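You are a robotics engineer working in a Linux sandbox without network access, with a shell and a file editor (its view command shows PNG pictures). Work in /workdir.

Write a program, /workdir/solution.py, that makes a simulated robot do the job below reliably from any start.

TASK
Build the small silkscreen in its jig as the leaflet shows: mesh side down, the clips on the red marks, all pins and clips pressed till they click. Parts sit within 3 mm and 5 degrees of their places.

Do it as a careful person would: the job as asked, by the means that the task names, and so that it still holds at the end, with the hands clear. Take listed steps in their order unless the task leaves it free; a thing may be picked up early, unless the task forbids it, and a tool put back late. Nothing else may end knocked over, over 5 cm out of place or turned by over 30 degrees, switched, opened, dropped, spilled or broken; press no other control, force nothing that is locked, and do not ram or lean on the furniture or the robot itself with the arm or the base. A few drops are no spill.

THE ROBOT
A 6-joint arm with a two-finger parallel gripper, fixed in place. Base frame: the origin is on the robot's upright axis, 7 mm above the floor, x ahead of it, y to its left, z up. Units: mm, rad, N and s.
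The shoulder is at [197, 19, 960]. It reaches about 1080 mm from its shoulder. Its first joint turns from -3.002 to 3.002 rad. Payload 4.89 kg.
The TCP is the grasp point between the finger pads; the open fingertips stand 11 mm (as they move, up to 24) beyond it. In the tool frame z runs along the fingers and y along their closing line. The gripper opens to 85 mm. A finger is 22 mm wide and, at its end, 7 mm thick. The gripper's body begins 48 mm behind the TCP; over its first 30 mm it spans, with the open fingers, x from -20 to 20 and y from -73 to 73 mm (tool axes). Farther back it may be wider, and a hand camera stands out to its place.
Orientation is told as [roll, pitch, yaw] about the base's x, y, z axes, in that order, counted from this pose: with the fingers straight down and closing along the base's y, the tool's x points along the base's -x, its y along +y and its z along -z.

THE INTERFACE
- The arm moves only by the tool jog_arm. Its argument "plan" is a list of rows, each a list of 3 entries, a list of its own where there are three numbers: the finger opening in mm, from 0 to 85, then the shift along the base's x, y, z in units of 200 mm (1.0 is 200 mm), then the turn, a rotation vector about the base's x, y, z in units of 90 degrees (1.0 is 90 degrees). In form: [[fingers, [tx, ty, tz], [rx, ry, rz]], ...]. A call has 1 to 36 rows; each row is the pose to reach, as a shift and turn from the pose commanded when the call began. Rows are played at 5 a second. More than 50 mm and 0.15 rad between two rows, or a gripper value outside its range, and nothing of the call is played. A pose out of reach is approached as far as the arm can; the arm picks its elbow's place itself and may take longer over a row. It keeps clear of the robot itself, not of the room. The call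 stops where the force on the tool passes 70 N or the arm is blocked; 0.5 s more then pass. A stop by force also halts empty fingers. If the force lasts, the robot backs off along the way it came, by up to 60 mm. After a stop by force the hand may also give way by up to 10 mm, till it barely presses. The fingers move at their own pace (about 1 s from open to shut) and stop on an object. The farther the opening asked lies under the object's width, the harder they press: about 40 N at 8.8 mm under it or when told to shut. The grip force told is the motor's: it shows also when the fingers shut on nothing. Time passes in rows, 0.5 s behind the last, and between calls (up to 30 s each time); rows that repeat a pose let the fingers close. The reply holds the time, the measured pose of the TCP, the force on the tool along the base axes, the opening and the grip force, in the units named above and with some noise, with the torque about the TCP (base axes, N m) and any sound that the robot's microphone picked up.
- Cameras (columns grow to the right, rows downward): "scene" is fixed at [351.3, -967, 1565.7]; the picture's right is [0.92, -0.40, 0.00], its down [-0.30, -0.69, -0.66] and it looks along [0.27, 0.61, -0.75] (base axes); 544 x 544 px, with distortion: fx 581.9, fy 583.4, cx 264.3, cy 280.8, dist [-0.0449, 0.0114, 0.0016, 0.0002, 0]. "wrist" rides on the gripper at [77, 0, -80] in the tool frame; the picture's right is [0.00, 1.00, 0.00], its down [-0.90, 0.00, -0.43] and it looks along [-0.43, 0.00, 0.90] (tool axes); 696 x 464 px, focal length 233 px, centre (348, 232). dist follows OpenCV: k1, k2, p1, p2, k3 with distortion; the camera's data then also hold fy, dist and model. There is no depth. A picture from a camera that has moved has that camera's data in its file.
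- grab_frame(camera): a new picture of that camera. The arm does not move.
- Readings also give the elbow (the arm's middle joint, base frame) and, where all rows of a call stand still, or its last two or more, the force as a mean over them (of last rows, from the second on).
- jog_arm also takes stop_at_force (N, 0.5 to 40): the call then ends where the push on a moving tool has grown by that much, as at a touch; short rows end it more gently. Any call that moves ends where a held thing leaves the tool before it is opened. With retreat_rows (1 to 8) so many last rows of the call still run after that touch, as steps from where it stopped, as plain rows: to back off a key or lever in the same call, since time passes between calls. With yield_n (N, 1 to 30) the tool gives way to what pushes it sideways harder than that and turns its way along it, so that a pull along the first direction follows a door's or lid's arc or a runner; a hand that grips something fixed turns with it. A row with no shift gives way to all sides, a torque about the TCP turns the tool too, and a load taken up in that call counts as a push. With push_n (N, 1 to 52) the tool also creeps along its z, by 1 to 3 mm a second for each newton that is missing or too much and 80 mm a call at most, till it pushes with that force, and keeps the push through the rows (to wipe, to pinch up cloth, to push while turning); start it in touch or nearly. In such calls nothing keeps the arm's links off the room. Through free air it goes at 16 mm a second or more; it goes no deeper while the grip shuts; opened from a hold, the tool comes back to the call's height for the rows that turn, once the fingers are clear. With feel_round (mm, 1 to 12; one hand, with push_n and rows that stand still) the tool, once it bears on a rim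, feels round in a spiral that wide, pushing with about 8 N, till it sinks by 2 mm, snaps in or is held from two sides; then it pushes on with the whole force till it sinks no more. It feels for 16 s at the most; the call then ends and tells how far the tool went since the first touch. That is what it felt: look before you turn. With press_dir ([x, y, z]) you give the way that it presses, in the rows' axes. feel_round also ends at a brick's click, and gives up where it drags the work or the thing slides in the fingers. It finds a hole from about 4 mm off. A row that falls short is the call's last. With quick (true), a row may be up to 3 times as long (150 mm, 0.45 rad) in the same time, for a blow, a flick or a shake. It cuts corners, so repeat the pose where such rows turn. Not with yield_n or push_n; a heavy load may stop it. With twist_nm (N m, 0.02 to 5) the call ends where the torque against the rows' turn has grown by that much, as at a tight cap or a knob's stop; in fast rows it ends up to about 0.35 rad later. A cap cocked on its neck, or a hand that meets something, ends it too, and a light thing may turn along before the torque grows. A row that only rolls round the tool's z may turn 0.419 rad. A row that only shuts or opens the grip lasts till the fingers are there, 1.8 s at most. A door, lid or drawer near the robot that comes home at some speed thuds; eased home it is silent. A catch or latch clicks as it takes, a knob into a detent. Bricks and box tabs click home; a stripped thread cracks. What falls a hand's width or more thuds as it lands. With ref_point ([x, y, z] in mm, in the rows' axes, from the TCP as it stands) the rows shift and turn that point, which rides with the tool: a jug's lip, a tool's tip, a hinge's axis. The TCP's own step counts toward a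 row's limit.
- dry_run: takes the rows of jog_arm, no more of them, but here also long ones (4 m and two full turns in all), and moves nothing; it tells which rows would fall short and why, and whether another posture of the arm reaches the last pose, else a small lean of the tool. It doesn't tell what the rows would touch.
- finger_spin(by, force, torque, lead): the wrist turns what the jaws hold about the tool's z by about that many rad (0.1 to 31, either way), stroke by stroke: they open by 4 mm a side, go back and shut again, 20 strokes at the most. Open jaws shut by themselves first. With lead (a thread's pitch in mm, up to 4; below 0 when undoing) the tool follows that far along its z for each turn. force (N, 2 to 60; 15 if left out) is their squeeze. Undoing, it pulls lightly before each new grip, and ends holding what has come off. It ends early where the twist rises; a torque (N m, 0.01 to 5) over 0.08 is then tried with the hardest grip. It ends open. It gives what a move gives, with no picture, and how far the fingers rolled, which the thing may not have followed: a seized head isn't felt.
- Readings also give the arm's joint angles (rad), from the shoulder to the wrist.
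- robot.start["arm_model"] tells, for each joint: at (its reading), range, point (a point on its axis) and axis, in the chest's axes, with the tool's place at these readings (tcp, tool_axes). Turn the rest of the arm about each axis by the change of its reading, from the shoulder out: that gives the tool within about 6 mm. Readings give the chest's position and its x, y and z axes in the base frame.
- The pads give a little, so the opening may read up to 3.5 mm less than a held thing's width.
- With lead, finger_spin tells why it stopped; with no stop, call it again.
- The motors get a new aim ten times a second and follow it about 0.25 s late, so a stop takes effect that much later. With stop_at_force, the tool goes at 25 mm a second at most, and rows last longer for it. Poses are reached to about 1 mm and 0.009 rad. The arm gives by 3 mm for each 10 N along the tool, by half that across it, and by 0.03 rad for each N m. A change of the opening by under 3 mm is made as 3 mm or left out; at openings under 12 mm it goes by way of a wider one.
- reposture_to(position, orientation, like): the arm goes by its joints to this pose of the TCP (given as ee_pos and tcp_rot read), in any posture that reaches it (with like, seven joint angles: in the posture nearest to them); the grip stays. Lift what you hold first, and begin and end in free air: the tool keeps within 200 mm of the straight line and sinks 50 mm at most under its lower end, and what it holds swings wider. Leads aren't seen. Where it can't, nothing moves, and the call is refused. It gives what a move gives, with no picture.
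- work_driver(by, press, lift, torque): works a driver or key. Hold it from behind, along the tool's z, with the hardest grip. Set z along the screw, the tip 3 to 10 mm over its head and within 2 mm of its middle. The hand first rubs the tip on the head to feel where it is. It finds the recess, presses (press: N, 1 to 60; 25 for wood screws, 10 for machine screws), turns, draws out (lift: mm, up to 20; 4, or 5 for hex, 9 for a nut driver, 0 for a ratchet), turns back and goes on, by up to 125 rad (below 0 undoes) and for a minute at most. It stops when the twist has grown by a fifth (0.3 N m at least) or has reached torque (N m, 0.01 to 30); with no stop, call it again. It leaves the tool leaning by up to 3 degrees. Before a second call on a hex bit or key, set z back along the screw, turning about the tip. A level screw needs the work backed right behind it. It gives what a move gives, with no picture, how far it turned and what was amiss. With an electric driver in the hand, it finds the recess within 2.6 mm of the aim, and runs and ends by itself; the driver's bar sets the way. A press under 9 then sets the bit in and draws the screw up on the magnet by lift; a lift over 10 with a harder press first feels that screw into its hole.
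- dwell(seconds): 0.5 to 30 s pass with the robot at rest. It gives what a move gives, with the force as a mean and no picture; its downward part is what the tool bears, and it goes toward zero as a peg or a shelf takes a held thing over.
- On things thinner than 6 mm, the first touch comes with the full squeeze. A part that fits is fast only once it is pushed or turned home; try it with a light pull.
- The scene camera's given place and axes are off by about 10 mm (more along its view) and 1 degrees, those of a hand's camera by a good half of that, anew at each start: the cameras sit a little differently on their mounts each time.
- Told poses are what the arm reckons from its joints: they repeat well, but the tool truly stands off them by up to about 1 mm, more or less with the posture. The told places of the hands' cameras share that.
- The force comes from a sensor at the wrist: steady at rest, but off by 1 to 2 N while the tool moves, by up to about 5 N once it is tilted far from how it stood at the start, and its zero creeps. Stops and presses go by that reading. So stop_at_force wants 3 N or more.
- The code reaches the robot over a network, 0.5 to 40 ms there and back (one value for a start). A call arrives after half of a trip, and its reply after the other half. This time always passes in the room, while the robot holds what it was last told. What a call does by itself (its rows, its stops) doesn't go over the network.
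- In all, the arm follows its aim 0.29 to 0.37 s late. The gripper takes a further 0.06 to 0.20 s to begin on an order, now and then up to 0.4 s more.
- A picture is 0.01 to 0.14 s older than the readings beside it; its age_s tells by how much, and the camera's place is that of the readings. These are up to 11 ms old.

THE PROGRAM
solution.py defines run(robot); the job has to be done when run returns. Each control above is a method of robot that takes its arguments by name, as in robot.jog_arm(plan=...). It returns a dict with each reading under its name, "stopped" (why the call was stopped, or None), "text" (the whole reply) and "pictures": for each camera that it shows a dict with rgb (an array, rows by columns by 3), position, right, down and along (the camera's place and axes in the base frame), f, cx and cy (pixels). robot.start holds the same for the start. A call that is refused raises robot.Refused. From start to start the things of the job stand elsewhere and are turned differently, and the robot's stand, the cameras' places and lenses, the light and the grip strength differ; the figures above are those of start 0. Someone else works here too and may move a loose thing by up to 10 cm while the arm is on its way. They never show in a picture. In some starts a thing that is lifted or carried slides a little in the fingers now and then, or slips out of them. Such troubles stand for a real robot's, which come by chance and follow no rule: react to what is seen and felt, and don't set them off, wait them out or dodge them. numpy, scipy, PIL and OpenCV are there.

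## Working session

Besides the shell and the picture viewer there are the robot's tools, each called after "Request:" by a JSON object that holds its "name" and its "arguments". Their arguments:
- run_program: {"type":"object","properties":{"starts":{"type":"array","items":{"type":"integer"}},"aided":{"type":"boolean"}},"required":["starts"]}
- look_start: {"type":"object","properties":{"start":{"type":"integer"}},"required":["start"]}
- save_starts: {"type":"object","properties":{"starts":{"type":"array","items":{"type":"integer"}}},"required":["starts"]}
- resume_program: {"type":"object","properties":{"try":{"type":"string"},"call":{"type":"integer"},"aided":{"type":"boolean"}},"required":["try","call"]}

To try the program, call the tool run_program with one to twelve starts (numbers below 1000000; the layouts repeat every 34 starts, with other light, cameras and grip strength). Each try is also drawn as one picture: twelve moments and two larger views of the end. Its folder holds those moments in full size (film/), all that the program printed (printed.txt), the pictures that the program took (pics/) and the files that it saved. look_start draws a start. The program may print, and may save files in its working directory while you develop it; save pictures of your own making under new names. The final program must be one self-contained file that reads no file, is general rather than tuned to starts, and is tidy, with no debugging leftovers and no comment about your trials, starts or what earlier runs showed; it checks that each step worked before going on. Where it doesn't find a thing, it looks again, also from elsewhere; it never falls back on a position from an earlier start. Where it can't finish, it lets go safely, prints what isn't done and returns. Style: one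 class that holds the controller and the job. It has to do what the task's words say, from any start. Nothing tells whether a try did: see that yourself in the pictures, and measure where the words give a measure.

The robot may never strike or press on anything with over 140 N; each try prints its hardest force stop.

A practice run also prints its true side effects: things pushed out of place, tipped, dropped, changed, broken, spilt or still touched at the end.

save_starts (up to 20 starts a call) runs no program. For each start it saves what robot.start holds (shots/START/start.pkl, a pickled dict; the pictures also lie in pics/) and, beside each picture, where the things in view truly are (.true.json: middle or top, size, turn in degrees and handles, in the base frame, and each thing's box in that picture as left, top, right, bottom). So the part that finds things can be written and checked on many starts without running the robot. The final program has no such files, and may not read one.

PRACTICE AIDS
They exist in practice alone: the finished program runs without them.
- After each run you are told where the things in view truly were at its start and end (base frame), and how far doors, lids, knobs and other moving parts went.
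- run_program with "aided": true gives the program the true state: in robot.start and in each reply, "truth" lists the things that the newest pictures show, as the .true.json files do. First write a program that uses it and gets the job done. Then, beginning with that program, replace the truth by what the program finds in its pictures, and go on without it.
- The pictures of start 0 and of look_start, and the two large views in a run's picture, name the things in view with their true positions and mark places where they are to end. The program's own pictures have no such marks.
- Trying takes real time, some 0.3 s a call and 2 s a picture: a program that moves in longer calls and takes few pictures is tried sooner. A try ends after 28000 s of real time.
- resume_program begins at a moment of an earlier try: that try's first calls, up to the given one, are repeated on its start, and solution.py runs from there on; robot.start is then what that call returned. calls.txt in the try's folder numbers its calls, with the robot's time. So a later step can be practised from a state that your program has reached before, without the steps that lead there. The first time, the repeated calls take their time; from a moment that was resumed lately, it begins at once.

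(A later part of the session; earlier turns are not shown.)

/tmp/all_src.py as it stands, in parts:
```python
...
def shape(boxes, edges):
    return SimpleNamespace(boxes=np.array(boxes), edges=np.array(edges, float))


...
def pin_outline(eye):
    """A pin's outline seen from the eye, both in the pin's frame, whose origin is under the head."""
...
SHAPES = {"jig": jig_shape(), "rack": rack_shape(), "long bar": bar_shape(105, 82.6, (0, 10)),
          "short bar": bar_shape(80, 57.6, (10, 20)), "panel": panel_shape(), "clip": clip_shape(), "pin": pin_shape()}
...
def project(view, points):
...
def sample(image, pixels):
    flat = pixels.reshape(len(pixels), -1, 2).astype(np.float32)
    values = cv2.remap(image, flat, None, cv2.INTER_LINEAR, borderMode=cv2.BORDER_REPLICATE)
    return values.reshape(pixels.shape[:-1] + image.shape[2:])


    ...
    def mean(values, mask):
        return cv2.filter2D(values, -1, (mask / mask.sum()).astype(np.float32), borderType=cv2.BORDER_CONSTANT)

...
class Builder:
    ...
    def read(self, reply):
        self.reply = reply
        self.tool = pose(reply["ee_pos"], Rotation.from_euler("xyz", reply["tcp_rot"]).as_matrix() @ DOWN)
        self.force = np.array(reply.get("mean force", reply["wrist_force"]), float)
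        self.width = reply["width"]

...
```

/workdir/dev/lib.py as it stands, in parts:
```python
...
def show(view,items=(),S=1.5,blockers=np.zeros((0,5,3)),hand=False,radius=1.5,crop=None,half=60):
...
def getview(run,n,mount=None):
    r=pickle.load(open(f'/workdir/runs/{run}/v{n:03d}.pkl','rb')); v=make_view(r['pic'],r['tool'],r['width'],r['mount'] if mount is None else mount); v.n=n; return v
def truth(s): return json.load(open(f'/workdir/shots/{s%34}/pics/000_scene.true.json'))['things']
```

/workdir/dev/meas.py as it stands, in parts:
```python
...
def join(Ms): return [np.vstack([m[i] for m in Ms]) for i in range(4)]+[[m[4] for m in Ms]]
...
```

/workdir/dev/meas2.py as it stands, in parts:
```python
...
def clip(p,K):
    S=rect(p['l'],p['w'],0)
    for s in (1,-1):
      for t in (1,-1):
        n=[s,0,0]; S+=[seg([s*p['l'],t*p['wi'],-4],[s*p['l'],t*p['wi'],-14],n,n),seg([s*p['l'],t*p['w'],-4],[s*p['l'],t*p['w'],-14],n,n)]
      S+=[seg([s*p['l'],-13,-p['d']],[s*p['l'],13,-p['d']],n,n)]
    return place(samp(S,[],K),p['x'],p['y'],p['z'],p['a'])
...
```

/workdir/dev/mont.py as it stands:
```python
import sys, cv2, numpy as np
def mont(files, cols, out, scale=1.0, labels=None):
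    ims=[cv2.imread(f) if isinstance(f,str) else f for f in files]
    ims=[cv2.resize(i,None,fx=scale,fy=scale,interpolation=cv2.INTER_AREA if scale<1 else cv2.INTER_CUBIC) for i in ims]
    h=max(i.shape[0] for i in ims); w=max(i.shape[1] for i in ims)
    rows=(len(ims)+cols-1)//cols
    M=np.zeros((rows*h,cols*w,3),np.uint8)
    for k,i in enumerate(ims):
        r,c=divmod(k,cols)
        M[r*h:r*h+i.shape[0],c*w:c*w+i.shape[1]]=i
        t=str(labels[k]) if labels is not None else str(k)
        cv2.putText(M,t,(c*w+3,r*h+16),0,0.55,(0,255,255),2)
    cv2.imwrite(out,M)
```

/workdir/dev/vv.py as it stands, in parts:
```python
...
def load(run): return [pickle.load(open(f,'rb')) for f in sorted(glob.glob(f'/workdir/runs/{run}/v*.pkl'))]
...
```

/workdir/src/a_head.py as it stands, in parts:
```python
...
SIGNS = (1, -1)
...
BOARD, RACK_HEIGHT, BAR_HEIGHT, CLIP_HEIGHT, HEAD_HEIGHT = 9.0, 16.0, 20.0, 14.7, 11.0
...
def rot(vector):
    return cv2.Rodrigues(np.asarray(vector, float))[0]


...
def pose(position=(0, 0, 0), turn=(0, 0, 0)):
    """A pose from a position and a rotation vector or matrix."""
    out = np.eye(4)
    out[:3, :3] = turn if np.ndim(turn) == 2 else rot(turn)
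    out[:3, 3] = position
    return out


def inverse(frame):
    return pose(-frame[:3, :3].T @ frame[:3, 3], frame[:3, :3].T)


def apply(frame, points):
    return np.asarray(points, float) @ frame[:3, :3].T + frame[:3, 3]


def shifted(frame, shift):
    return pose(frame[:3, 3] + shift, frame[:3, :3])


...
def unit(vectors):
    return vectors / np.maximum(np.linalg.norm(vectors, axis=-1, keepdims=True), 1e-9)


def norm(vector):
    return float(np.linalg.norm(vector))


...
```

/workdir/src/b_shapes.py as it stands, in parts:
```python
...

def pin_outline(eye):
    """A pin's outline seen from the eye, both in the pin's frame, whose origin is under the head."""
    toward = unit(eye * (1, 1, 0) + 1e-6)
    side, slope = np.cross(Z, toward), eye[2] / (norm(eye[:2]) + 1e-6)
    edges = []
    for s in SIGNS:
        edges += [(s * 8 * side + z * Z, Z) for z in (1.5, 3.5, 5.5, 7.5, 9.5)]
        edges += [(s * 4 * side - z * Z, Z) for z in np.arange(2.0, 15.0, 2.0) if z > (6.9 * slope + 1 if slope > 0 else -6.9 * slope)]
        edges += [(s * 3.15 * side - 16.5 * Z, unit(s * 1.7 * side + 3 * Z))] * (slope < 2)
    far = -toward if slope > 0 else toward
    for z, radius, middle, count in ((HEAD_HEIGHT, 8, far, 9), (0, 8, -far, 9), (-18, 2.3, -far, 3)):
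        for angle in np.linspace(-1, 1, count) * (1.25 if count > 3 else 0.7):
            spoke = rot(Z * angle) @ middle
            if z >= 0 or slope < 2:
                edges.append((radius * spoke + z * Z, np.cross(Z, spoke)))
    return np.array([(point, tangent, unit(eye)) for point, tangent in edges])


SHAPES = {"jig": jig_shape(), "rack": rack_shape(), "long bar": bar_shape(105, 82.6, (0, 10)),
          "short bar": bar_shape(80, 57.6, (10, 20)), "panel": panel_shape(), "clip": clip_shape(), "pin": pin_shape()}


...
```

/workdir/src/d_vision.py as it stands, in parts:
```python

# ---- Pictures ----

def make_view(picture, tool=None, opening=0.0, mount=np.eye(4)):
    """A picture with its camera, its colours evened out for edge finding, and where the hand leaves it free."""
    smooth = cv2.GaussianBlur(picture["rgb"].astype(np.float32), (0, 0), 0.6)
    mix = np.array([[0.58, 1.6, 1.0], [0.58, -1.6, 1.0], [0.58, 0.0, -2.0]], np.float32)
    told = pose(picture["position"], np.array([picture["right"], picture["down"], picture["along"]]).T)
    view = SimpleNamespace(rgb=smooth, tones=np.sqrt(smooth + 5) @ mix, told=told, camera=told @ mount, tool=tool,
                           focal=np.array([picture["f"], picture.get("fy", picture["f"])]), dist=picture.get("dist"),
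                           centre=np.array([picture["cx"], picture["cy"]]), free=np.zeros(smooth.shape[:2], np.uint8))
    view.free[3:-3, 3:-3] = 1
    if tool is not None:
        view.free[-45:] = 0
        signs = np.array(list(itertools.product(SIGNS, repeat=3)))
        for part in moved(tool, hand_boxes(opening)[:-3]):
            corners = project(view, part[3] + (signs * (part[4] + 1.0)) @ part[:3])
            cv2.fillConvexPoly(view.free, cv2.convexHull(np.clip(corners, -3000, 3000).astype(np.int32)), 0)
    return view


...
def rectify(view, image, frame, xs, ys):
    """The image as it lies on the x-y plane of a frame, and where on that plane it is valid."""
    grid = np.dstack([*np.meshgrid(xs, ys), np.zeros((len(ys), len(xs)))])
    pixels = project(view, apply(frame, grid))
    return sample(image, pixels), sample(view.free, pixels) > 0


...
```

```bash
cd /workdir; cat >> dev/lib.py <<'E'
def survey_run(s): return '%03d_start%d'%(10 if s<12 else 11 if s<23 else 12,s)
def load_survey(s):
    run=survey_run(s); st=pickle.load(open(f'/workdir/runs/{run}/state.pkl','rb'))
    return st,[getview(run,n,st['mount']) for n in st['survey']]
E
cat > dev/t5.py <<'E'
exec(open('/workdir/dev/lib.py').read())
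ims=[];lab=[]
for s in range(34):
    st,S=load_survey(s)
    for t in truth(s):
        if 'pin' in t['name'] and 'corner' in t['name']:
            c=np.array(t['centre']); ok=[v for v in S if sample(v.free,project(v,c[None]))[0]]
            v=min(ok,key=lambda v:norm(v.camera[:3,3]-c))
            ims.append(show(v,S=2.5,crop=c,half=28)); lab.append(f"{s} {t['tilt']}")
mont(ims,14,'view/a.png',labels=lab)
E
python dev/t5.py
```

```text
(no output)
```

View /workdir/view/a.png

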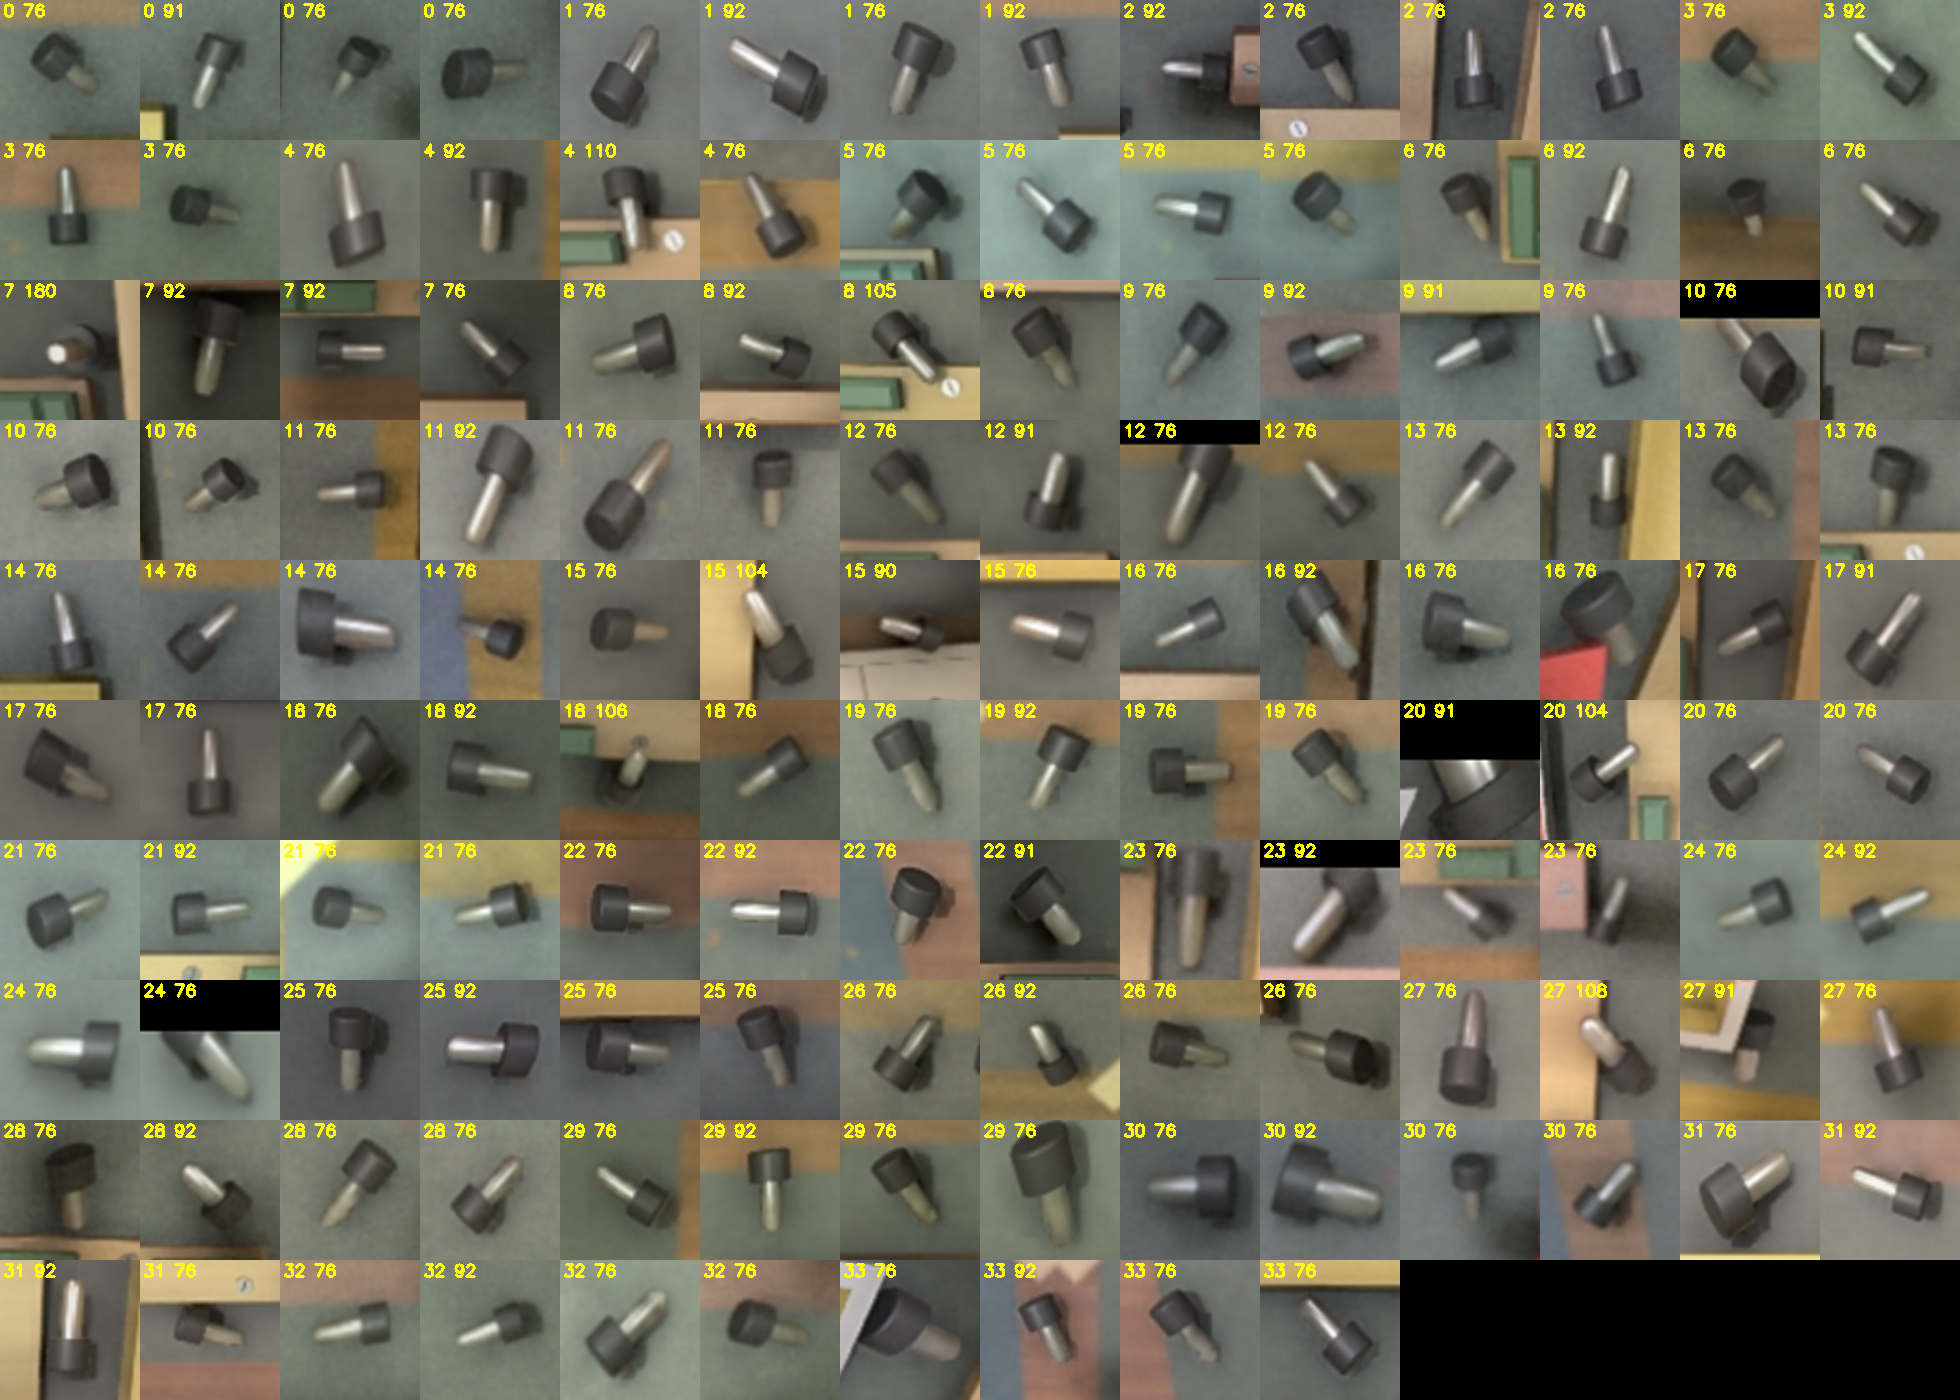

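```bash
cd /workdir; cat > dev/t6.py <<'E'
exec(open('/workdir/dev/lib.py').read())
for s in (20,30,23):
    st,S=load_survey(s)
    print(s,[apply(inverse(st['jig']),v.camera[:3,3]).round().tolist() for v in S],[round(v.focal[0]) for v in S][:2],S[0].rgb.shape)
st,S=load_survey(20)
mont([show(v,S=0.7) for v in S],4,'view/a.png')
E
python dev/t6.py
```

```text
20 [[-94.0, 0.0, 238.0], [-294.0, 0.0, 238.0], [-194.0, -134.0, 238.0], [-295.0, -249.0, 238.0], [-95.0, -250.0, 238.0], [5.0, -134.0, 238.0], [105.0, -250.0, 238.0], [264.0, -263.0, 235.0], [205.0, -135.0, 238.0], [213.0, -56.0, 211.0], [105.0, 0.0, 239.0]] [233, 233] (464, 696, 3)
30 [[-103.0, 3.0, 240.0], [-303.0, 3.0, 240.0], [-203.0, -132.0, 240.0], [-303.0, -247.0, 240.0], [-103.0, -248.0, 240.0], [-3.0, -132.0, 240.0], [97.0, -248.0, 240.0], [287.0, -248.0, 240.0], [197.0, -133.0, 240.0], [233.0, -39.0, 224.0], [97.0, 3.0, 241.0]] [233, 233] (464, 696, 3)
23 [[-101.0, 13.0, 228.0], [-302.0, 14.0, 228.0], [-201.0, -121.0, 228.0], [-302.0, -236.0, 228.0], [-101.0, -237.0, 228.0], [-2.0, -122.0, 228.0], [98.0, -238.0, 228.0], [287.0, -238.0, 228.0], [198.0, -123.0, 227.0], [264.0, -10.0, 223.0], [98.0, 13.0, 228.0]] [233, 233] (464, 696, 3)
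```

View /workdir/view/a.png

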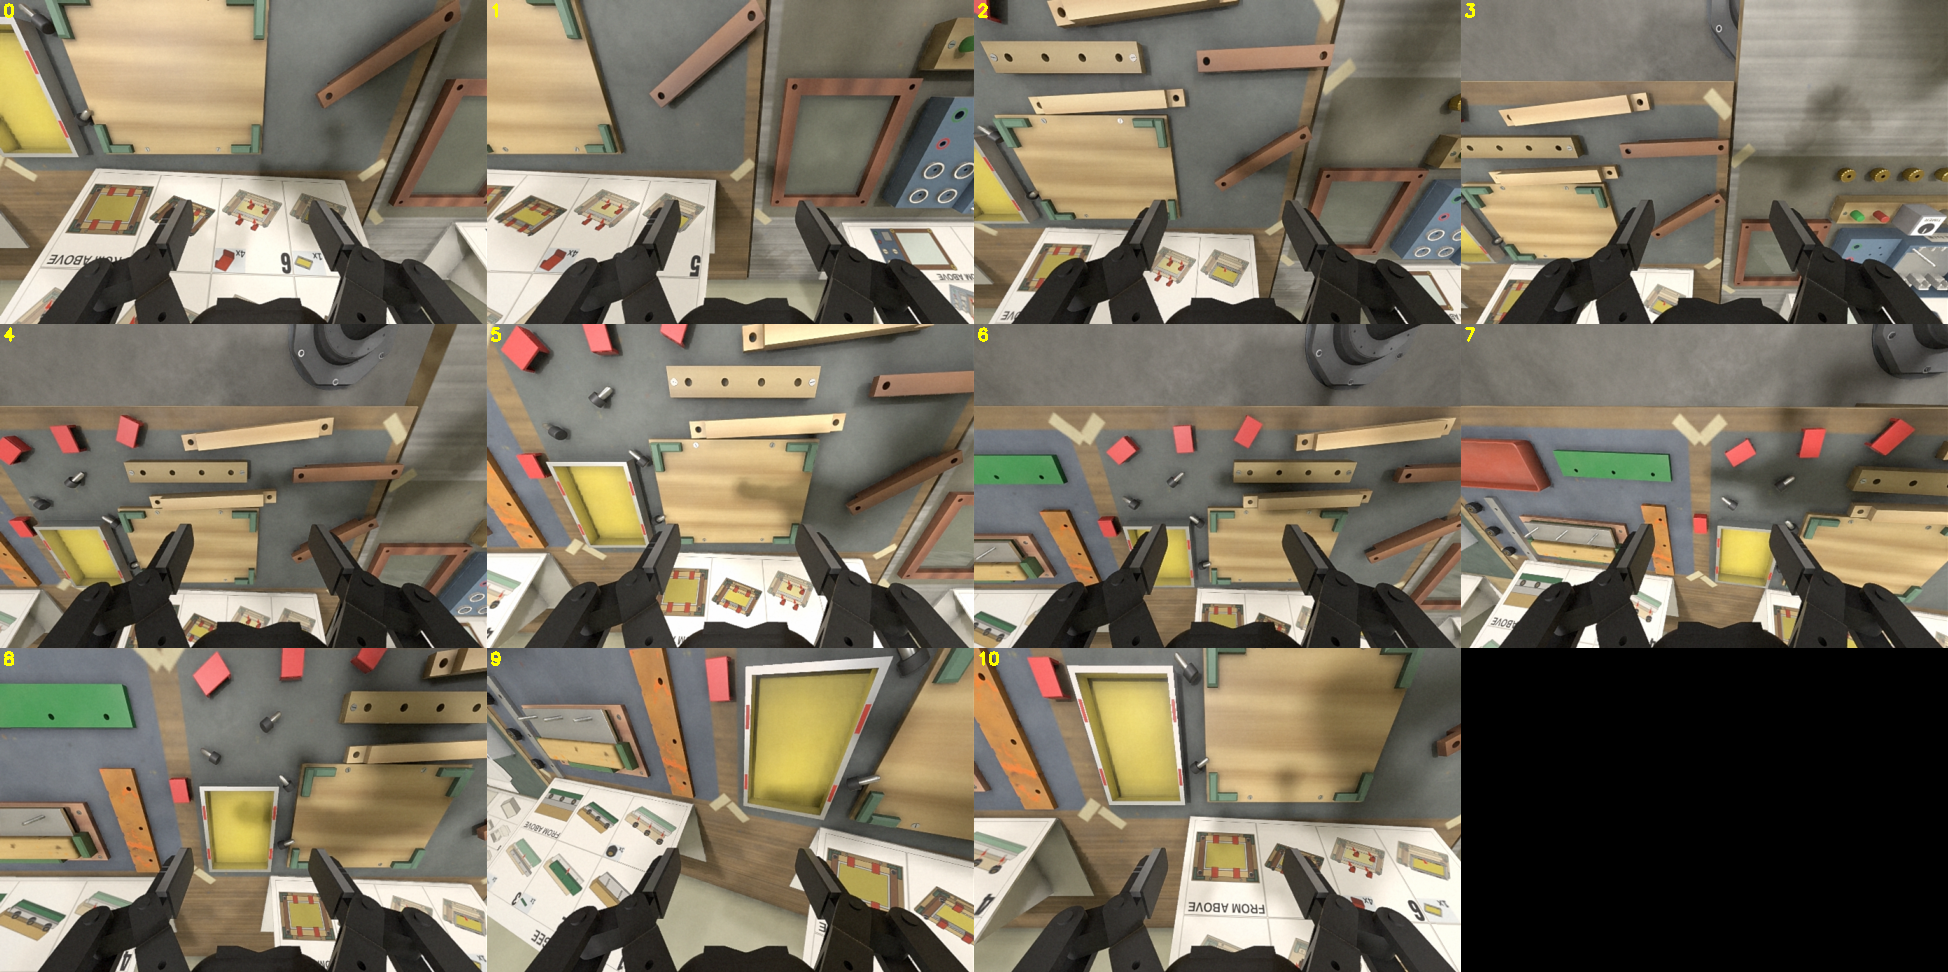

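```bash
cd /workdir; cat > src/e_detect.py <<'E'


# ---- Finding parts ----

RESTS = {
    "rack": [pose()], "long bar": [pose()], "short bar": [pose()], "panel": [pose()], "clip": [pose()],
    "pin": [pose((0, 0, 7.2), 1.326 * Y), pose((0, 0, 8.0), 1.6 * Y), pose((0, 0, HEAD_HEIGHT), np.pi * Y)],
}


def plan_maps(views, frame, xs, ys):
    """Edge directions (as doubled angles) and log colours on a plane, averaged over the views."""
    edges, colours, total = 0.0, 0.0, 1e-4
    for view in views:
        image, valid = rectify(view, view.tones, frame, xs, ys)
        eye = apply(inverse(frame), view.camera[:3, 3])
        square = (xs - eye[0]) ** 2 + (ys[:, None] - eye[1]) ** 2 + eye[2] ** 2
        weight = (cv2.erode(valid.astype(np.uint8), np.ones((3, 3))) * (eye[2] * 250 / square) ** 2.5).astype(np.float32)[..., None]
        right, up = cv2.Sobel(image, -1, 1, 0, scale=0.25), cv2.Sobel(image, -1, 0, 1, scale=0.25)
        xx, xy, yy = ((a * b).sum(axis=2) for a, b in ((right, right), (right, up), (up, up)))
        edges = edges + weight * np.dstack([xx - yy, 2 * xy]) / (xx + yy + 0.8)[..., None]
        colours = colours + weight * np.log(np.maximum(image @ UNMIX, 3) ** 2)
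        total = total + weight
    return cv2.GaussianBlur(edges / (total + 0.01), (0, 0), 0.7), colours / total


def top_outline(kind, rest):
    """The edge samples of a resting part that show from above, and the height where they lie."""
    edges = pin_outline(apply(inverse(rest), 300 * Z + X)) if kind == "pin" else SHAPES[kind].edges
    points, tangents, normals = apply(rest, edges[:, 0]), edges[:, 1] @ rest[:3, :3].T, edges[:, 2] @ rest[:3, :3].T
    keep = (normals[:, 2] > 0.9) & ((kind == "pin") | (points[:, 2] > points[:, 2].max() - 1))
    return points[keep], tangents[keep], float(np.round(np.median(points[keep, 2])))


def candidates(edge_map, xs, ys, points, tangents, period, count):
    """The best places (x, y, yaw) for an outline on an edge map."""
    step, reach = xs[1] - xs[0], np.linalg.norm(points[:, :2], axis=1).max()
    half = int(reach / step) + 2
    padded = cv2.copyMakeBorder(edge_map, half, half, half, half, cv2.BORDER_CONSTANT)
    yaws = np.linspace(0, period, int(period * reach / 3.2) + 1, endpoint=False)
    best, best_yaw = np.full(edge_map.shape[:2], -1, np.float32), np.zeros(edge_map.shape[:2])
    for yaw in yaws:
        cells = np.round(points @ rot(Z * yaw).T / step).astype(int) + half
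        doubled = 2 * (np.arctan2(tangents[:, 1], tangents[:, 0]) + yaw)
        kernel = np.zeros((2 * half + 1, 2 * half + 1, 2), np.float32)
        np.add.at(kernel, (cells[:, 1], cells[:, 0]), -np.c_[np.cos(doubled), np.sin(doubled)] / len(points))
        score = cv2.matchTemplate(padded, kernel, cv2.TM_CCORR)
        best_yaw[score > best] = yaw
        best = np.maximum(best, score)
    rows, columns = np.nonzero(best >= cv2.dilate(best, np.ones((9, 9))))
    order = np.argsort(-best[rows, columns])[:count]
    return [(xs[c], ys[r], best_yaw[r, c], best[r, c]) for r, c in zip(rows[order], columns[order])]
E
python - <<'E'
s=open('/workdir/src/d_vision.py').read()
s=s.replace("""    mix = np.array([[0.58, 1.6, 1.0], [0.58, -1.6, 1.0], [0.58, 0.0, -2.0]], np.float32)
""","").replace("@ mix,","@ MIX,").replace("""# ---- Pictures ----
""","""# ---- Pictures ----

MIX = np.array([[0.58, 1.6, 1.0], [0.58, -1.6, 1.0], [0.58, 0.0, -2.0]], np.float32)
UNMIX = np.linalg.inv(MIX)

""")
open('/workdir/src/d_vision.py','w').write(s)
E
cat >> dev/lib.py <<'E'
KIND={'long frame bar':'long bar','short frame bar':'short bar','yellow mesh panel':'panel','corner pin':'pin','red frame clip':'clip'}
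def parts(s): return [(KIND[t['name']],np.array(t['centre']),t) for t in truth(s) if t['name'] in KIND]
E
cat > dev/t7.py <<'E'
exec(open('/workdir/dev/lib.py').read())
from multiprocessing import Pool
cv2.setNumThreads(1)
def job(s):
    st,S=load_survey(s); xs,ys=np.arange(-470,440,1.5),np.arange(-320,230,1.5); F=shifted(st['jig'],-9*Z); out=f'{s:2d} '; t=time.time(); maps={}
    for kind in ('long bar','short bar','panel','clip','pin'):
        P,T,h=top_outline(kind,RESTS[kind][0])
        if h not in maps: maps[h]=plan_maps(S,shifted(F,h*Z),xs,ys)
        C=candidates(maps[h][0],xs,ys,P,T,2*np.pi if kind=='pin' else np.pi,80)
        r=[]
        for k,c,_ in parts(s):
            if k==kind:
                l=apply(inverse(F),c); m=[i for i,q in enumerate(C) if np.hypot(q[0]-l[0],q[1]-l[1])<7]
                r.append(f'{m[0]}({C[m[0]][3]:.2f})' if m else 'MISS')
        out+=f'| {" ".join(r)} '
    return out+f'{time.time()-t:.1f}s'
with Pool(2) as p:
    for o in p.imap(job,range(34)): print(o)
E
time python dev/t7.py
```

```text
multiprocessing.pool.RemoteTraceback: 
"""
Traceback (most recent call last):
  File "/workdir/dev/t7.py", line 7, in job
    P,T,h=top_outline(kind,RESTS[kind][0])
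          ~~~~~~~~~~~^^^^^^^^^^^^^^^^^^^^^
  File "/tmp/all_src.py", line 479, in top_outline
    edges = pin_outline(apply(inverse(rest), 300 * Z + X)) if kind == "pin" else SHAPES[kind].edges
            ~~~~~~~~~~~^^^^^^^^^^^^^^^^^^^^^^^^^^^^^^^^^^^
  File "/tmp/all_src.py", line 219, in pin_outline
    edges += [(s * 3.15 * side - 16.5 * Z, unit(s * 1.7 * side + 3 * Z))] * (slope < 2)
             ~~~~~~~~~~~~~~~~~~~~~~~~~~~~~~~~~~~~~~~~~~~~~~~~~~~~~~~~~~~~~^~~~~~~~~~~~~
TypeError: can't multiply sequence by non-int of type 'numpy.bool'
"""

The above exception was the direct cause of the following exception:

Traceback (most recent call last):
  File "/workdir/dev/t7.py", line 18, in <module>
    for o in p.imap(job,range(34)): print(o)
             ~~~~~~^^^^^^^^^^^^^^^
TypeError: can't multiply sequence by non-int of type 'numpy.bool'

real	0m6.167s
user	0m11.519s
sys	0m0.335s
```

```bash
cd /workdir; python - <<'E'
s=open('src/b_shapes.py').read()
a=s.index('def pin_outline'); b=s.index('SHAPES =')
s=s[:a]+'''def pin_outline(eye):
    """A pin's outline seen from the eye, both in the pin's frame, whose origin is under the head."""
    toward = unit(eye * (1, 1, 0) + 1e-6)
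    side, slope = np.cross(Z, toward), eye[2] / (norm(eye[:2]) + 1e-6)
    covered = 6.9 * abs(slope) + (slope > 0)
    edges = []
    for s in SIGNS:
        edges += [(s * 8 * side + z * Z, Z) for z in (1.5, 3.5, 5.5, 7.5, 9.5)]
        edges += [(s * 4 * side - z * Z, Z) for z in np.arange(2.0, 15.0, 2.0) if z > covered or slope < 0]
        edges += [(s * 3.15 * side - 16.5 * Z, unit(s * 1.7 * side + 3 * Z))] if slope < 2 else []
    far = -toward if slope > 0 else toward
    arcs = [(HEAD_HEIGHT, 8, far, np.linspace(-1.25, 1.25, 9)), (0, 8, -far, np.linspace(-1.25, 1.25, 9))]
    for z, radius, middle, angles in arcs + ([(-18, 2.3, -far, (-0.7, 0, 0.7))] if slope < 2 else []):
        for angle in angles:
            spoke = np.cos(angle) * middle + np.sin(angle) * side
            if z != 0 or slope > 0 or abs(angle) > 0.55:
                edges.append((radius * spoke + z * Z, (-spoke[1], spoke[0], 0)))
    return np.array([(point, tangent, unit(eye)) for point, tangent in edges])


'''+s[b:]
open('src/b_shapes.py','w').write(s)
E
sed -i 's/pose((0, 0, 7.2), 1.326/pose((0, 0, 7.8), 1.326/' src/e_detect.py; time python dev/t7.py
```

```text
 0 | 2(0.74) 0(0.78) | 0(0.78) 1(0.75) | 0(0.84) | 2(0.82) 1(0.83) 3(0.81) 0(0.83) | 0(0.44) 1(0.39) 2(0.37) 3(0.36) 6.3s
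 1 | 1(0.80) 0(0.81) | 1(0.70) 0(0.81) | 0(0.80) | 3(0.79) 1(0.85) 0(0.86) 2(0.83) | 2(0.37) 5(0.34) 1(0.41) 0(0.46) 6.3s
 2 | 0(0.80) 1(0.74) | 0(0.72) 1(0.67) | 0(0.80) | 0(0.82) 1(0.81) 2(0.77) 3(0.75) | 5(0.31) 0(0.39) 4(0.32) 1(0.38) 6.3s
 3 | 0(0.75) 1(0.73) | 1(0.67) 0(0.77) | 0(0.81) | 1(0.81) 2(0.79) 0(0.84) 3(0.76) | 1(0.46) 2(0.45) 0(0.51) 3(0.36) 5.9s
 4 | 0(0.80) 1(0.77) | 1(0.75) 0(0.79) | 0(0.82) | 3(0.81) 0(0.86) 1(0.85) 2(0.82) | 1(0.42) 8(0.32) MISS 0(0.49) 6.1s
 5 | 1(0.78) 0(0.79) | 1(0.70) 0(0.75) | 0(0.81) | 2(0.80) 3(0.80) 0(0.83) 1(0.81) | 4(0.36) 1(0.43) 0(0.44) 2(0.40) 6.0s
 6 | 0(0.78) 1(0.73) | 1(0.70) 0(0.81) | 0(0.75) | 3(0.81) 2(0.83) 1(0.83) 0(0.83) | 1(0.37) 0(0.39) 15(0.30) 2(0.36) 6.6s
 7 | 0(0.81) 1(0.77) | 0(0.72) 1(0.66) | 0(0.80) | 3(0.78) 1(0.81) 0(0.85) 2(0.80) | MISS 4(0.32) 20(0.28) 1(0.33) 6.2s
 8 | 0(0.74) 1(0.73) | 1(0.68) 0(0.78) | 0(0.81) | 1(0.83) 3(0.78) 0(0.84) 2(0.81) | 0(0.41) 2(0.34) 16(0.29) 9(0.30) 6.2s
 9 | 0(0.76) 1(0.74) | 1(0.70) 0(0.77) | 0(0.78) | 2(0.82) 3(0.80) 0(0.83) 1(0.83) | 1(0.45) 2(0.43) 31(0.27) 0(0.46) 6.0s
10 | 0(0.76) 1(0.73) | 0(0.76) 1(0.75) | 0(0.81) | 3(0.79) 0(0.82) 1(0.81) 2(0.80) | 6(0.32) 5(0.34) 0(0.39) 2(0.35) 5.9s
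11 | 1(0.75) 0(0.76) | 1(0.71) 0(0.77) | 0(0.82) | 2(0.82) 3(0.81) 0(0.87) 1(0.84) | 2(0.43) 0(0.46) 1(0.44) 3(0.40) 6.0s
12 | 1(0.74) 0(0.79) | 1(0.76) 0(0.77) | 0(0.78) | 1(0.85) 3(0.80) 0(0.86) 2(0.83) | 2(0.34) 8(0.31) 0(0.43) 1(0.37) 5.7s
13 | 0(0.76) 1(0.75) | 0(0.77) 1(0.76) | 0(0.78) | 1(0.81) 2(0.80) 3(0.79) 0(0.83) | 2(0.37) 25(0.29) 0(0.39) 1(0.37) 6.0s
14 | 0(0.79) 1(0.74) | 1(0.74) 0(0.74) | 0(0.81) | 1(0.83) 0(0.83) 3(0.80) 2(0.83) | 2(0.38) 0(0.41) 1(0.41) 3(0.37) 5.9s
15 | 0(0.79) 1(0.77) | 1(0.76) 0(0.78) | 0(0.77) | 1(0.84) 0(0.85) 2(0.83) 3(0.81) | 0(0.39) MISS 2(0.34) 4(0.34) 6.0s
16 | 0(0.77) 1(0.75) | 1(0.75) 0(0.80) | 0(0.85) | 2(0.82) 0(0.83) 1(0.82) 3(0.79) | 4(0.34) 2(0.36) 3(0.36) 0(0.38) 6.1s
17 | 0(0.77) 1(0.72) | 1(0.62) 0(0.72) | 0(0.78) | 3(0.82) 0(0.84) 2(0.82) 1(0.83) | 44(0.25) 0(0.39) 1(0.37) 3(0.37) 6.4s
18 | 0(0.75) 1(0.74) | 0(0.71) 1(0.70) | 0(0.81) | 2(0.81) 1(0.83) 3(0.78) 0(0.84) | 2(0.36) 1(0.37) MISS 0(0.38) 6.5s
19 | 0(0.81) 1(0.76) | 1(0.76) 0(0.79) | 0(0.83) | 1(0.83) 2(0.79) 3(0.79) 0(0.84) | 2(0.38) 0(0.48) 5(0.35) 1(0.45) 6.5s
20 | 0(0.79) 1(0.74) | 1(0.75) 0(0.79) | 0(0.80) | 0(0.87) 1(0.86) 3(0.83) 2(0.83) | 5(0.33) 57(0.24) 1(0.38) 0(0.41) 6.3s
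21 | 1(0.78) 0(0.80) | 1(0.75) 0(0.76) | 0(0.78) | 2(0.79) 1(0.80) 0(0.82) 3(0.78) | 0(0.42) 8(0.32) 1(0.42) 2(0.40) 6.5s
22 | 1(0.74) 0(0.80) | 1(0.70) 0(0.82) | 0(0.84) | 3(0.79) 0(0.85) 1(0.85) 2(0.82) | 2(0.37) 0(0.39) 3(0.34) 1(0.38) 6.3s
23 | 0(0.76) 1(0.76) | 1(0.70) 0(0.71) | 0(0.83) | 1(0.81) 2(0.81) 3(0.81) 0(0.84) | 10(0.31) 0(0.39) 9(0.31) 6(0.33) 6.5s
24 | 1(0.74) 0(0.78) | 1(0.72) 0(0.74) | 0(0.80) | 1(0.80) 2(0.80) 0(0.83) 3(0.77) | 1(0.40) 3(0.36) 0(0.40) 2(0.38) 6.7s
25 | 0(0.79) 1(0.76) | 0(0.80) 1(0.78) | 0(0.80) | 0(0.87) 1(0.87) 2(0.81) 3(0.79) | 1(0.39) 2(0.35) 28(0.27) 0(0.48) 6.6s
26 | 0(0.79) 1(0.76) | 1(0.77) 0(0.81) | 0(0.79) | 2(0.82) 1(0.82) 3(0.79) 0(0.84) | 3(0.36) 0(0.42) 1(0.39) 12(0.31) 6.5s
27 | 2(0.75) 0(0.76) | 0(0.74) 1(0.70) | 0(0.79) | 0(0.86) 1(0.84) 3(0.76) 2(0.81) | 1(0.42) 62(0.25) 17(0.29) 0(0.46) 6.3s
28 | 0(0.78) 2(0.74) | 0(0.76) 1(0.76) | 0(0.77) | 2(0.82) 0(0.83) 3(0.79) 1(0.83) | 1(0.41) 8(0.33) 0(0.43) 2(0.36) 6.2s
29 | 1(0.76) 0(0.77) | 1(0.68) 0(0.76) | 0(0.79) | 1(0.81) 2(0.80) 3(0.78) 0(0.83) | 4(0.35) 2(0.44) 1(0.45) 0(0.46) 6.5s
30 | 0(0.79) 2(0.71) | 0(0.76) 1(0.73) | 0(0.75) | 1(0.82) 0(0.83) 2(0.81) 3(0.81) | 6(0.33) 1(0.37) 0(0.38) 2(0.35) 6.5s
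31 | 0(0.79) 1(0.78) | 1(0.76) 0(0.80) | 0(0.78) | 1(0.83) 3(0.79) 0(0.88) 2(0.81) | 1(0.35) 0(0.41) 7(0.33) 9(0.32) 6.7s
32 | 1(0.76) 0(0.77) | 0(0.77) 1(0.76) | 0(0.79) | 0(0.84) 3(0.83) 1(0.84) 2(0.84) | 4(0.39) 1(0.43) 3(0.40) 0(0.43) 6.5s
33 | 0(0.79) 1(0.73) | 1(0.66) 0(0.73) | 0(0.82) | 0(0.85) 3(0.84) 2(0.85) 1(0.85) | 13(0.31) 0(0.44) 1(0.36) 24(0.29) 6.5s
real	1m49.085s
user	3m29.378s
sys	0m5.177s
```

```bash
cd /workdir; cat > src/e_detect.py <<'E'


# ---- Finding parts ----

PIN_ON_TIP, PIN_ON_SIDE, PIN_ON_HEAD = pose((0, 0, 7.8), 1.326 * Y), pose((0, 0, 8.0), 1.6 * Y), pose((0, 0, HEAD_HEIGHT), np.pi * Y)
RESTS = {"rack": [pose()], "long bar": [pose()], "short bar": [pose()], "panel": [pose()], "clip": [pose()],
         "pin": [PIN_ON_TIP, PIN_ON_HEAD]}


def plan_maps(views, frame, xs, ys):
    """Edge directions (as doubled angles) and log colours on a plane, averaged over the views."""
    edges, colours, total = 0.0, 0.0, 1e-4
    for view in views:
        image, valid = rectify(view, view.tones, frame, xs, ys)
        eye = apply(inverse(frame), view.camera[:3, 3])
        square = (xs - eye[0]) ** 2 + (ys[:, None] - eye[1]) ** 2 + eye[2] ** 2
        weight = (cv2.erode(valid.astype(np.uint8), np.ones((3, 3))) * (eye[2] * 250 / square) ** 2.5).astype(np.float32)[..., None]
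        right, up = cv2.Sobel(image, -1, 1, 0, scale=0.25), cv2.Sobel(image, -1, 0, 1, scale=0.25)
        xx, xy, yy = ((a * b).sum(axis=2) for a, b in ((right, right), (right, up), (up, up)))
        edges = edges + weight * np.dstack([xx - yy, 2 * xy]) / (xx + yy + 0.8)[..., None]
        colours = colours + weight * np.log(np.maximum(image @ UNMIX, 3) ** 2)
        total = total + weight
    return SimpleNamespace(edges=cv2.GaussianBlur(edges / (total + 0.01), (0, 0), 0.7), colours=colours / total, xs=xs, ys=ys)


def top_outline(kind, rest):
    """The edge samples of a resting part that show from above, and the height where they lie."""
    edges = pin_outline(apply(inverse(rest), 300 * Z + X)) if kind == "pin" else SHAPES[kind].edges
    points, tangents, normals = apply(rest, edges[:, 0]), edges[:, 1] @ rest[:3, :3].T, edges[:, 2] @ rest[:3, :3].T
    keep = (normals[:, 2] > 0.9) & ((kind == "pin") | (points[:, 2] > points[:, 2].max() - 1))
    return points[keep], tangents[keep], 7.0 if kind == "pin" else float(np.round(points[keep, 2].max()))


def pin_shading(maps, yaw):
    """How much each cell looks like a dark head with a brighter shaft lying opposite to yaw."""
    light, step = maps.colours.mean(axis=2), maps.xs[1] - maps.xs[0]

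    def at(x, y, blur):
        shift = np.c_[np.eye(2), -(rot(Z * yaw) @ (x, y, 0))[:2] / step]
        return cv2.warpAffine(cv2.GaussianBlur(light, (0, 0), blur / step), shift, light.shape[::-1], borderMode=cv2.BORDER_REPLICATE)

    head, shaft = at(6, 0, 2.5), np.minimum(at(-6, 0, 1.2), at(-11, 0, 1.2))
    around = sum(np.clip(at(x, y, 1.5) - head, -0.3, 0.3) for x, y in ((6, 12), (6, -12), (16, 0)))
    return np.clip((shaft - head) / 0.5, 0, 1) * np.clip(0.5 + around / 1.2, 0, 1)


def candidates(maps, kind, rest, count, allowed):
    """The best places (x, y, yaw) for a resting part on the maps of a plane."""
    points, tangents, _ = top_outline(kind, rest)
    step, reach = maps.xs[1] - maps.xs[0], np.linalg.norm(points[:, :2], axis=1).max()
    half = int(reach / step) + 2
    padded = cv2.copyMakeBorder(maps.edges, half, half, half, half, cv2.BORDER_CONSTANT)
    period = np.pi if kind != "pin" else 0.0 if rest is PIN_ON_HEAD else 2 * np.pi
    best, best_yaw = np.zeros((2,) + allowed.shape, np.float32)
    for yaw in np.linspace(0, period, int(period * reach / 3.6) + 1, endpoint=False):
        cells = np.round(points @ rot(Z * yaw).T / step).astype(int) + half
        doubled = 2 * (np.arctan2(tangents[:, 1], tangents[:, 0]) + yaw)
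        kernel = np.zeros((2 * half + 1, 2 * half + 1, 2), np.float32)
        np.add.at(kernel, (cells[:, 1], cells[:, 0]), -np.c_[np.cos(doubled), np.sin(doubled)] / len(points))
        score = cv2.matchTemplate(padded, kernel, cv2.TM_CCORR) * allowed
        if rest is PIN_ON_TIP:
            score *= pin_shading(maps, yaw)
        best_yaw[score > best] = yaw
        best = np.maximum(best, score)
    rows, columns = np.nonzero((best >= cv2.dilate(best, np.ones((9, 9)))) & (best > 0.05))
    order = np.argsort(-best[rows, columns])[:count]
    return [(maps.xs[c], maps.ys[r], float(best_yaw[r, c]), best[r, c]) for r, c in zip(rows[order], columns[order])]
E
cat > dev/t7.py <<'E'
exec(open('/workdir/dev/lib.py').read())
from multiprocessing import Pool
cv2.setNumThreads(1)
def job(s):
    st,S=load_survey(s); xs,ys=np.arange(-470,440,1.5),np.arange(-320,230,1.5); F=shifted(st['jig'],-9*Z); out=f'{s:2d} '; t=time.time(); maps={}
    M=plan_maps(S,shifted(F,7*Z),xs,ys); kind='pin'
    for rest in RESTS['pin']:
        C=candidates(M,kind,rest,80,np.ones(M.edges.shape[:2],np.float32))
        r=[]
        for k,c,tt in parts(s):
            if k==kind and (tt['tilt']>170)==(rest is PIN_ON_HEAD):
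                l=apply(inverse(F),c); m=[i for i,q in enumerate(C) if np.hypot(q[0]-l[0],q[1]-l[1])<8]
                r.append(f'{m[0]}({C[m[0]][3]:.2f})' if m else 'MISS')
        out+=f'| {" ".join(r)} '
    return out+f'{time.time()-t:.1f}s'
with Pool(2) as p:
    for o in p.imap(job,range(34)): print(o)
E
time python dev/t7.py
```

```text
 0 | 0(0.42) 1(0.35) 2(0.35) 3(0.35) |  1.2s
 1 | 2(0.38) 3(0.35) 1(0.41) 0(0.44) |  1.2s
 2 | 2(0.31) 0(0.40) 3(0.27) 1(0.38) |  1.2s
 3 | 1(0.45) 2(0.45) 0(0.51) 3(0.36) |  1.2s
 4 | 1(0.41) 2(0.32) 5(0.25) 0(0.46) |  1.3s
 5 | 3(0.38) 1(0.43) 0(0.44) 2(0.40) |  1.2s
 6 | 1(0.37) 0(0.39) 3(0.32) 2(0.36) |  1.2s
 7 | 0(0.29) 2(0.28) 1(0.29) | MISS 1.3s
 8 | 0(0.42) 1(0.33) 3(0.30) 2(0.31) |  1.2s
 9 | 0(0.45) 2(0.41) 4(0.27) 1(0.45) |  1.3s
10 | 2(0.37) 3(0.34) 0(0.38) 1(0.37) |  1.2s
11 | 3(0.35) 0(0.45) 1(0.44) 2(0.39) |  1.2s
12 | 2(0.36) 3(0.27) 0(0.43) 1(0.38) |  1.3s
13 | 1(0.40) 3(0.29) 0(0.40) 2(0.37) |  1.2s
14 | 2(0.39) 0(0.43) 1(0.40) 3(0.39) |  1.3s
15 | 0(0.39) 7(0.21) 2(0.26) 1(0.34) |  1.3s
16 | 3(0.34) 2(0.35) 1(0.35) 0(0.40) |  1.2s
17 | 5(0.25) 1(0.36) 0(0.37) 2(0.36) |  1.3s
18 | 1(0.32) 2(0.28) 13(0.19) 0(0.38) |  1.3s
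19 | 2(0.40) 1(0.48) 3(0.35) 0(0.48) |  1.3s
20 | 2(0.31) 13(0.19) 1(0.38) 0(0.42) |  1.3s
21 | 0(0.42) 3(0.30) 1(0.42) 2(0.41) |  1.3s
22 | 2(0.37) 1(0.39) 3(0.35) 0(0.40) |  1.3s
23 | 3(0.32) 0(0.41) 1(0.33) 2(0.32) |  1.3s
24 | 2(0.39) 3(0.35) 0(0.40) 1(0.39) |  1.3s
25 | 1(0.39) 2(0.35) 3(0.27) 0(0.48) |  1.3s
26 | 2(0.35) 0(0.39) 1(0.39) 3(0.31) |  1.3s
27 | 1(0.43) 6(0.25) 2(0.29) 0(0.48) |  1.2s
28 | 1(0.42) 3(0.34) 0(0.43) 2(0.37) |  1.2s
29 | 3(0.34) 2(0.43) 1(0.45) 0(0.46) |  1.1s
30 | 3(0.33) 2(0.37) 0(0.38) 1(0.37) |  1.2s
31 | 1(0.33) 0(0.41) 3(0.31) 2(0.32) |  1.3s
32 | 2(0.39) 1(0.41) 3(0.38) 0(0.44) |  1.2s
33 | 2(0.31) 0(0.43) 1(0.37) 3(0.29) |  1.2s
real	0m23.041s
user	0m42.378s
sys	0m2.662s
```

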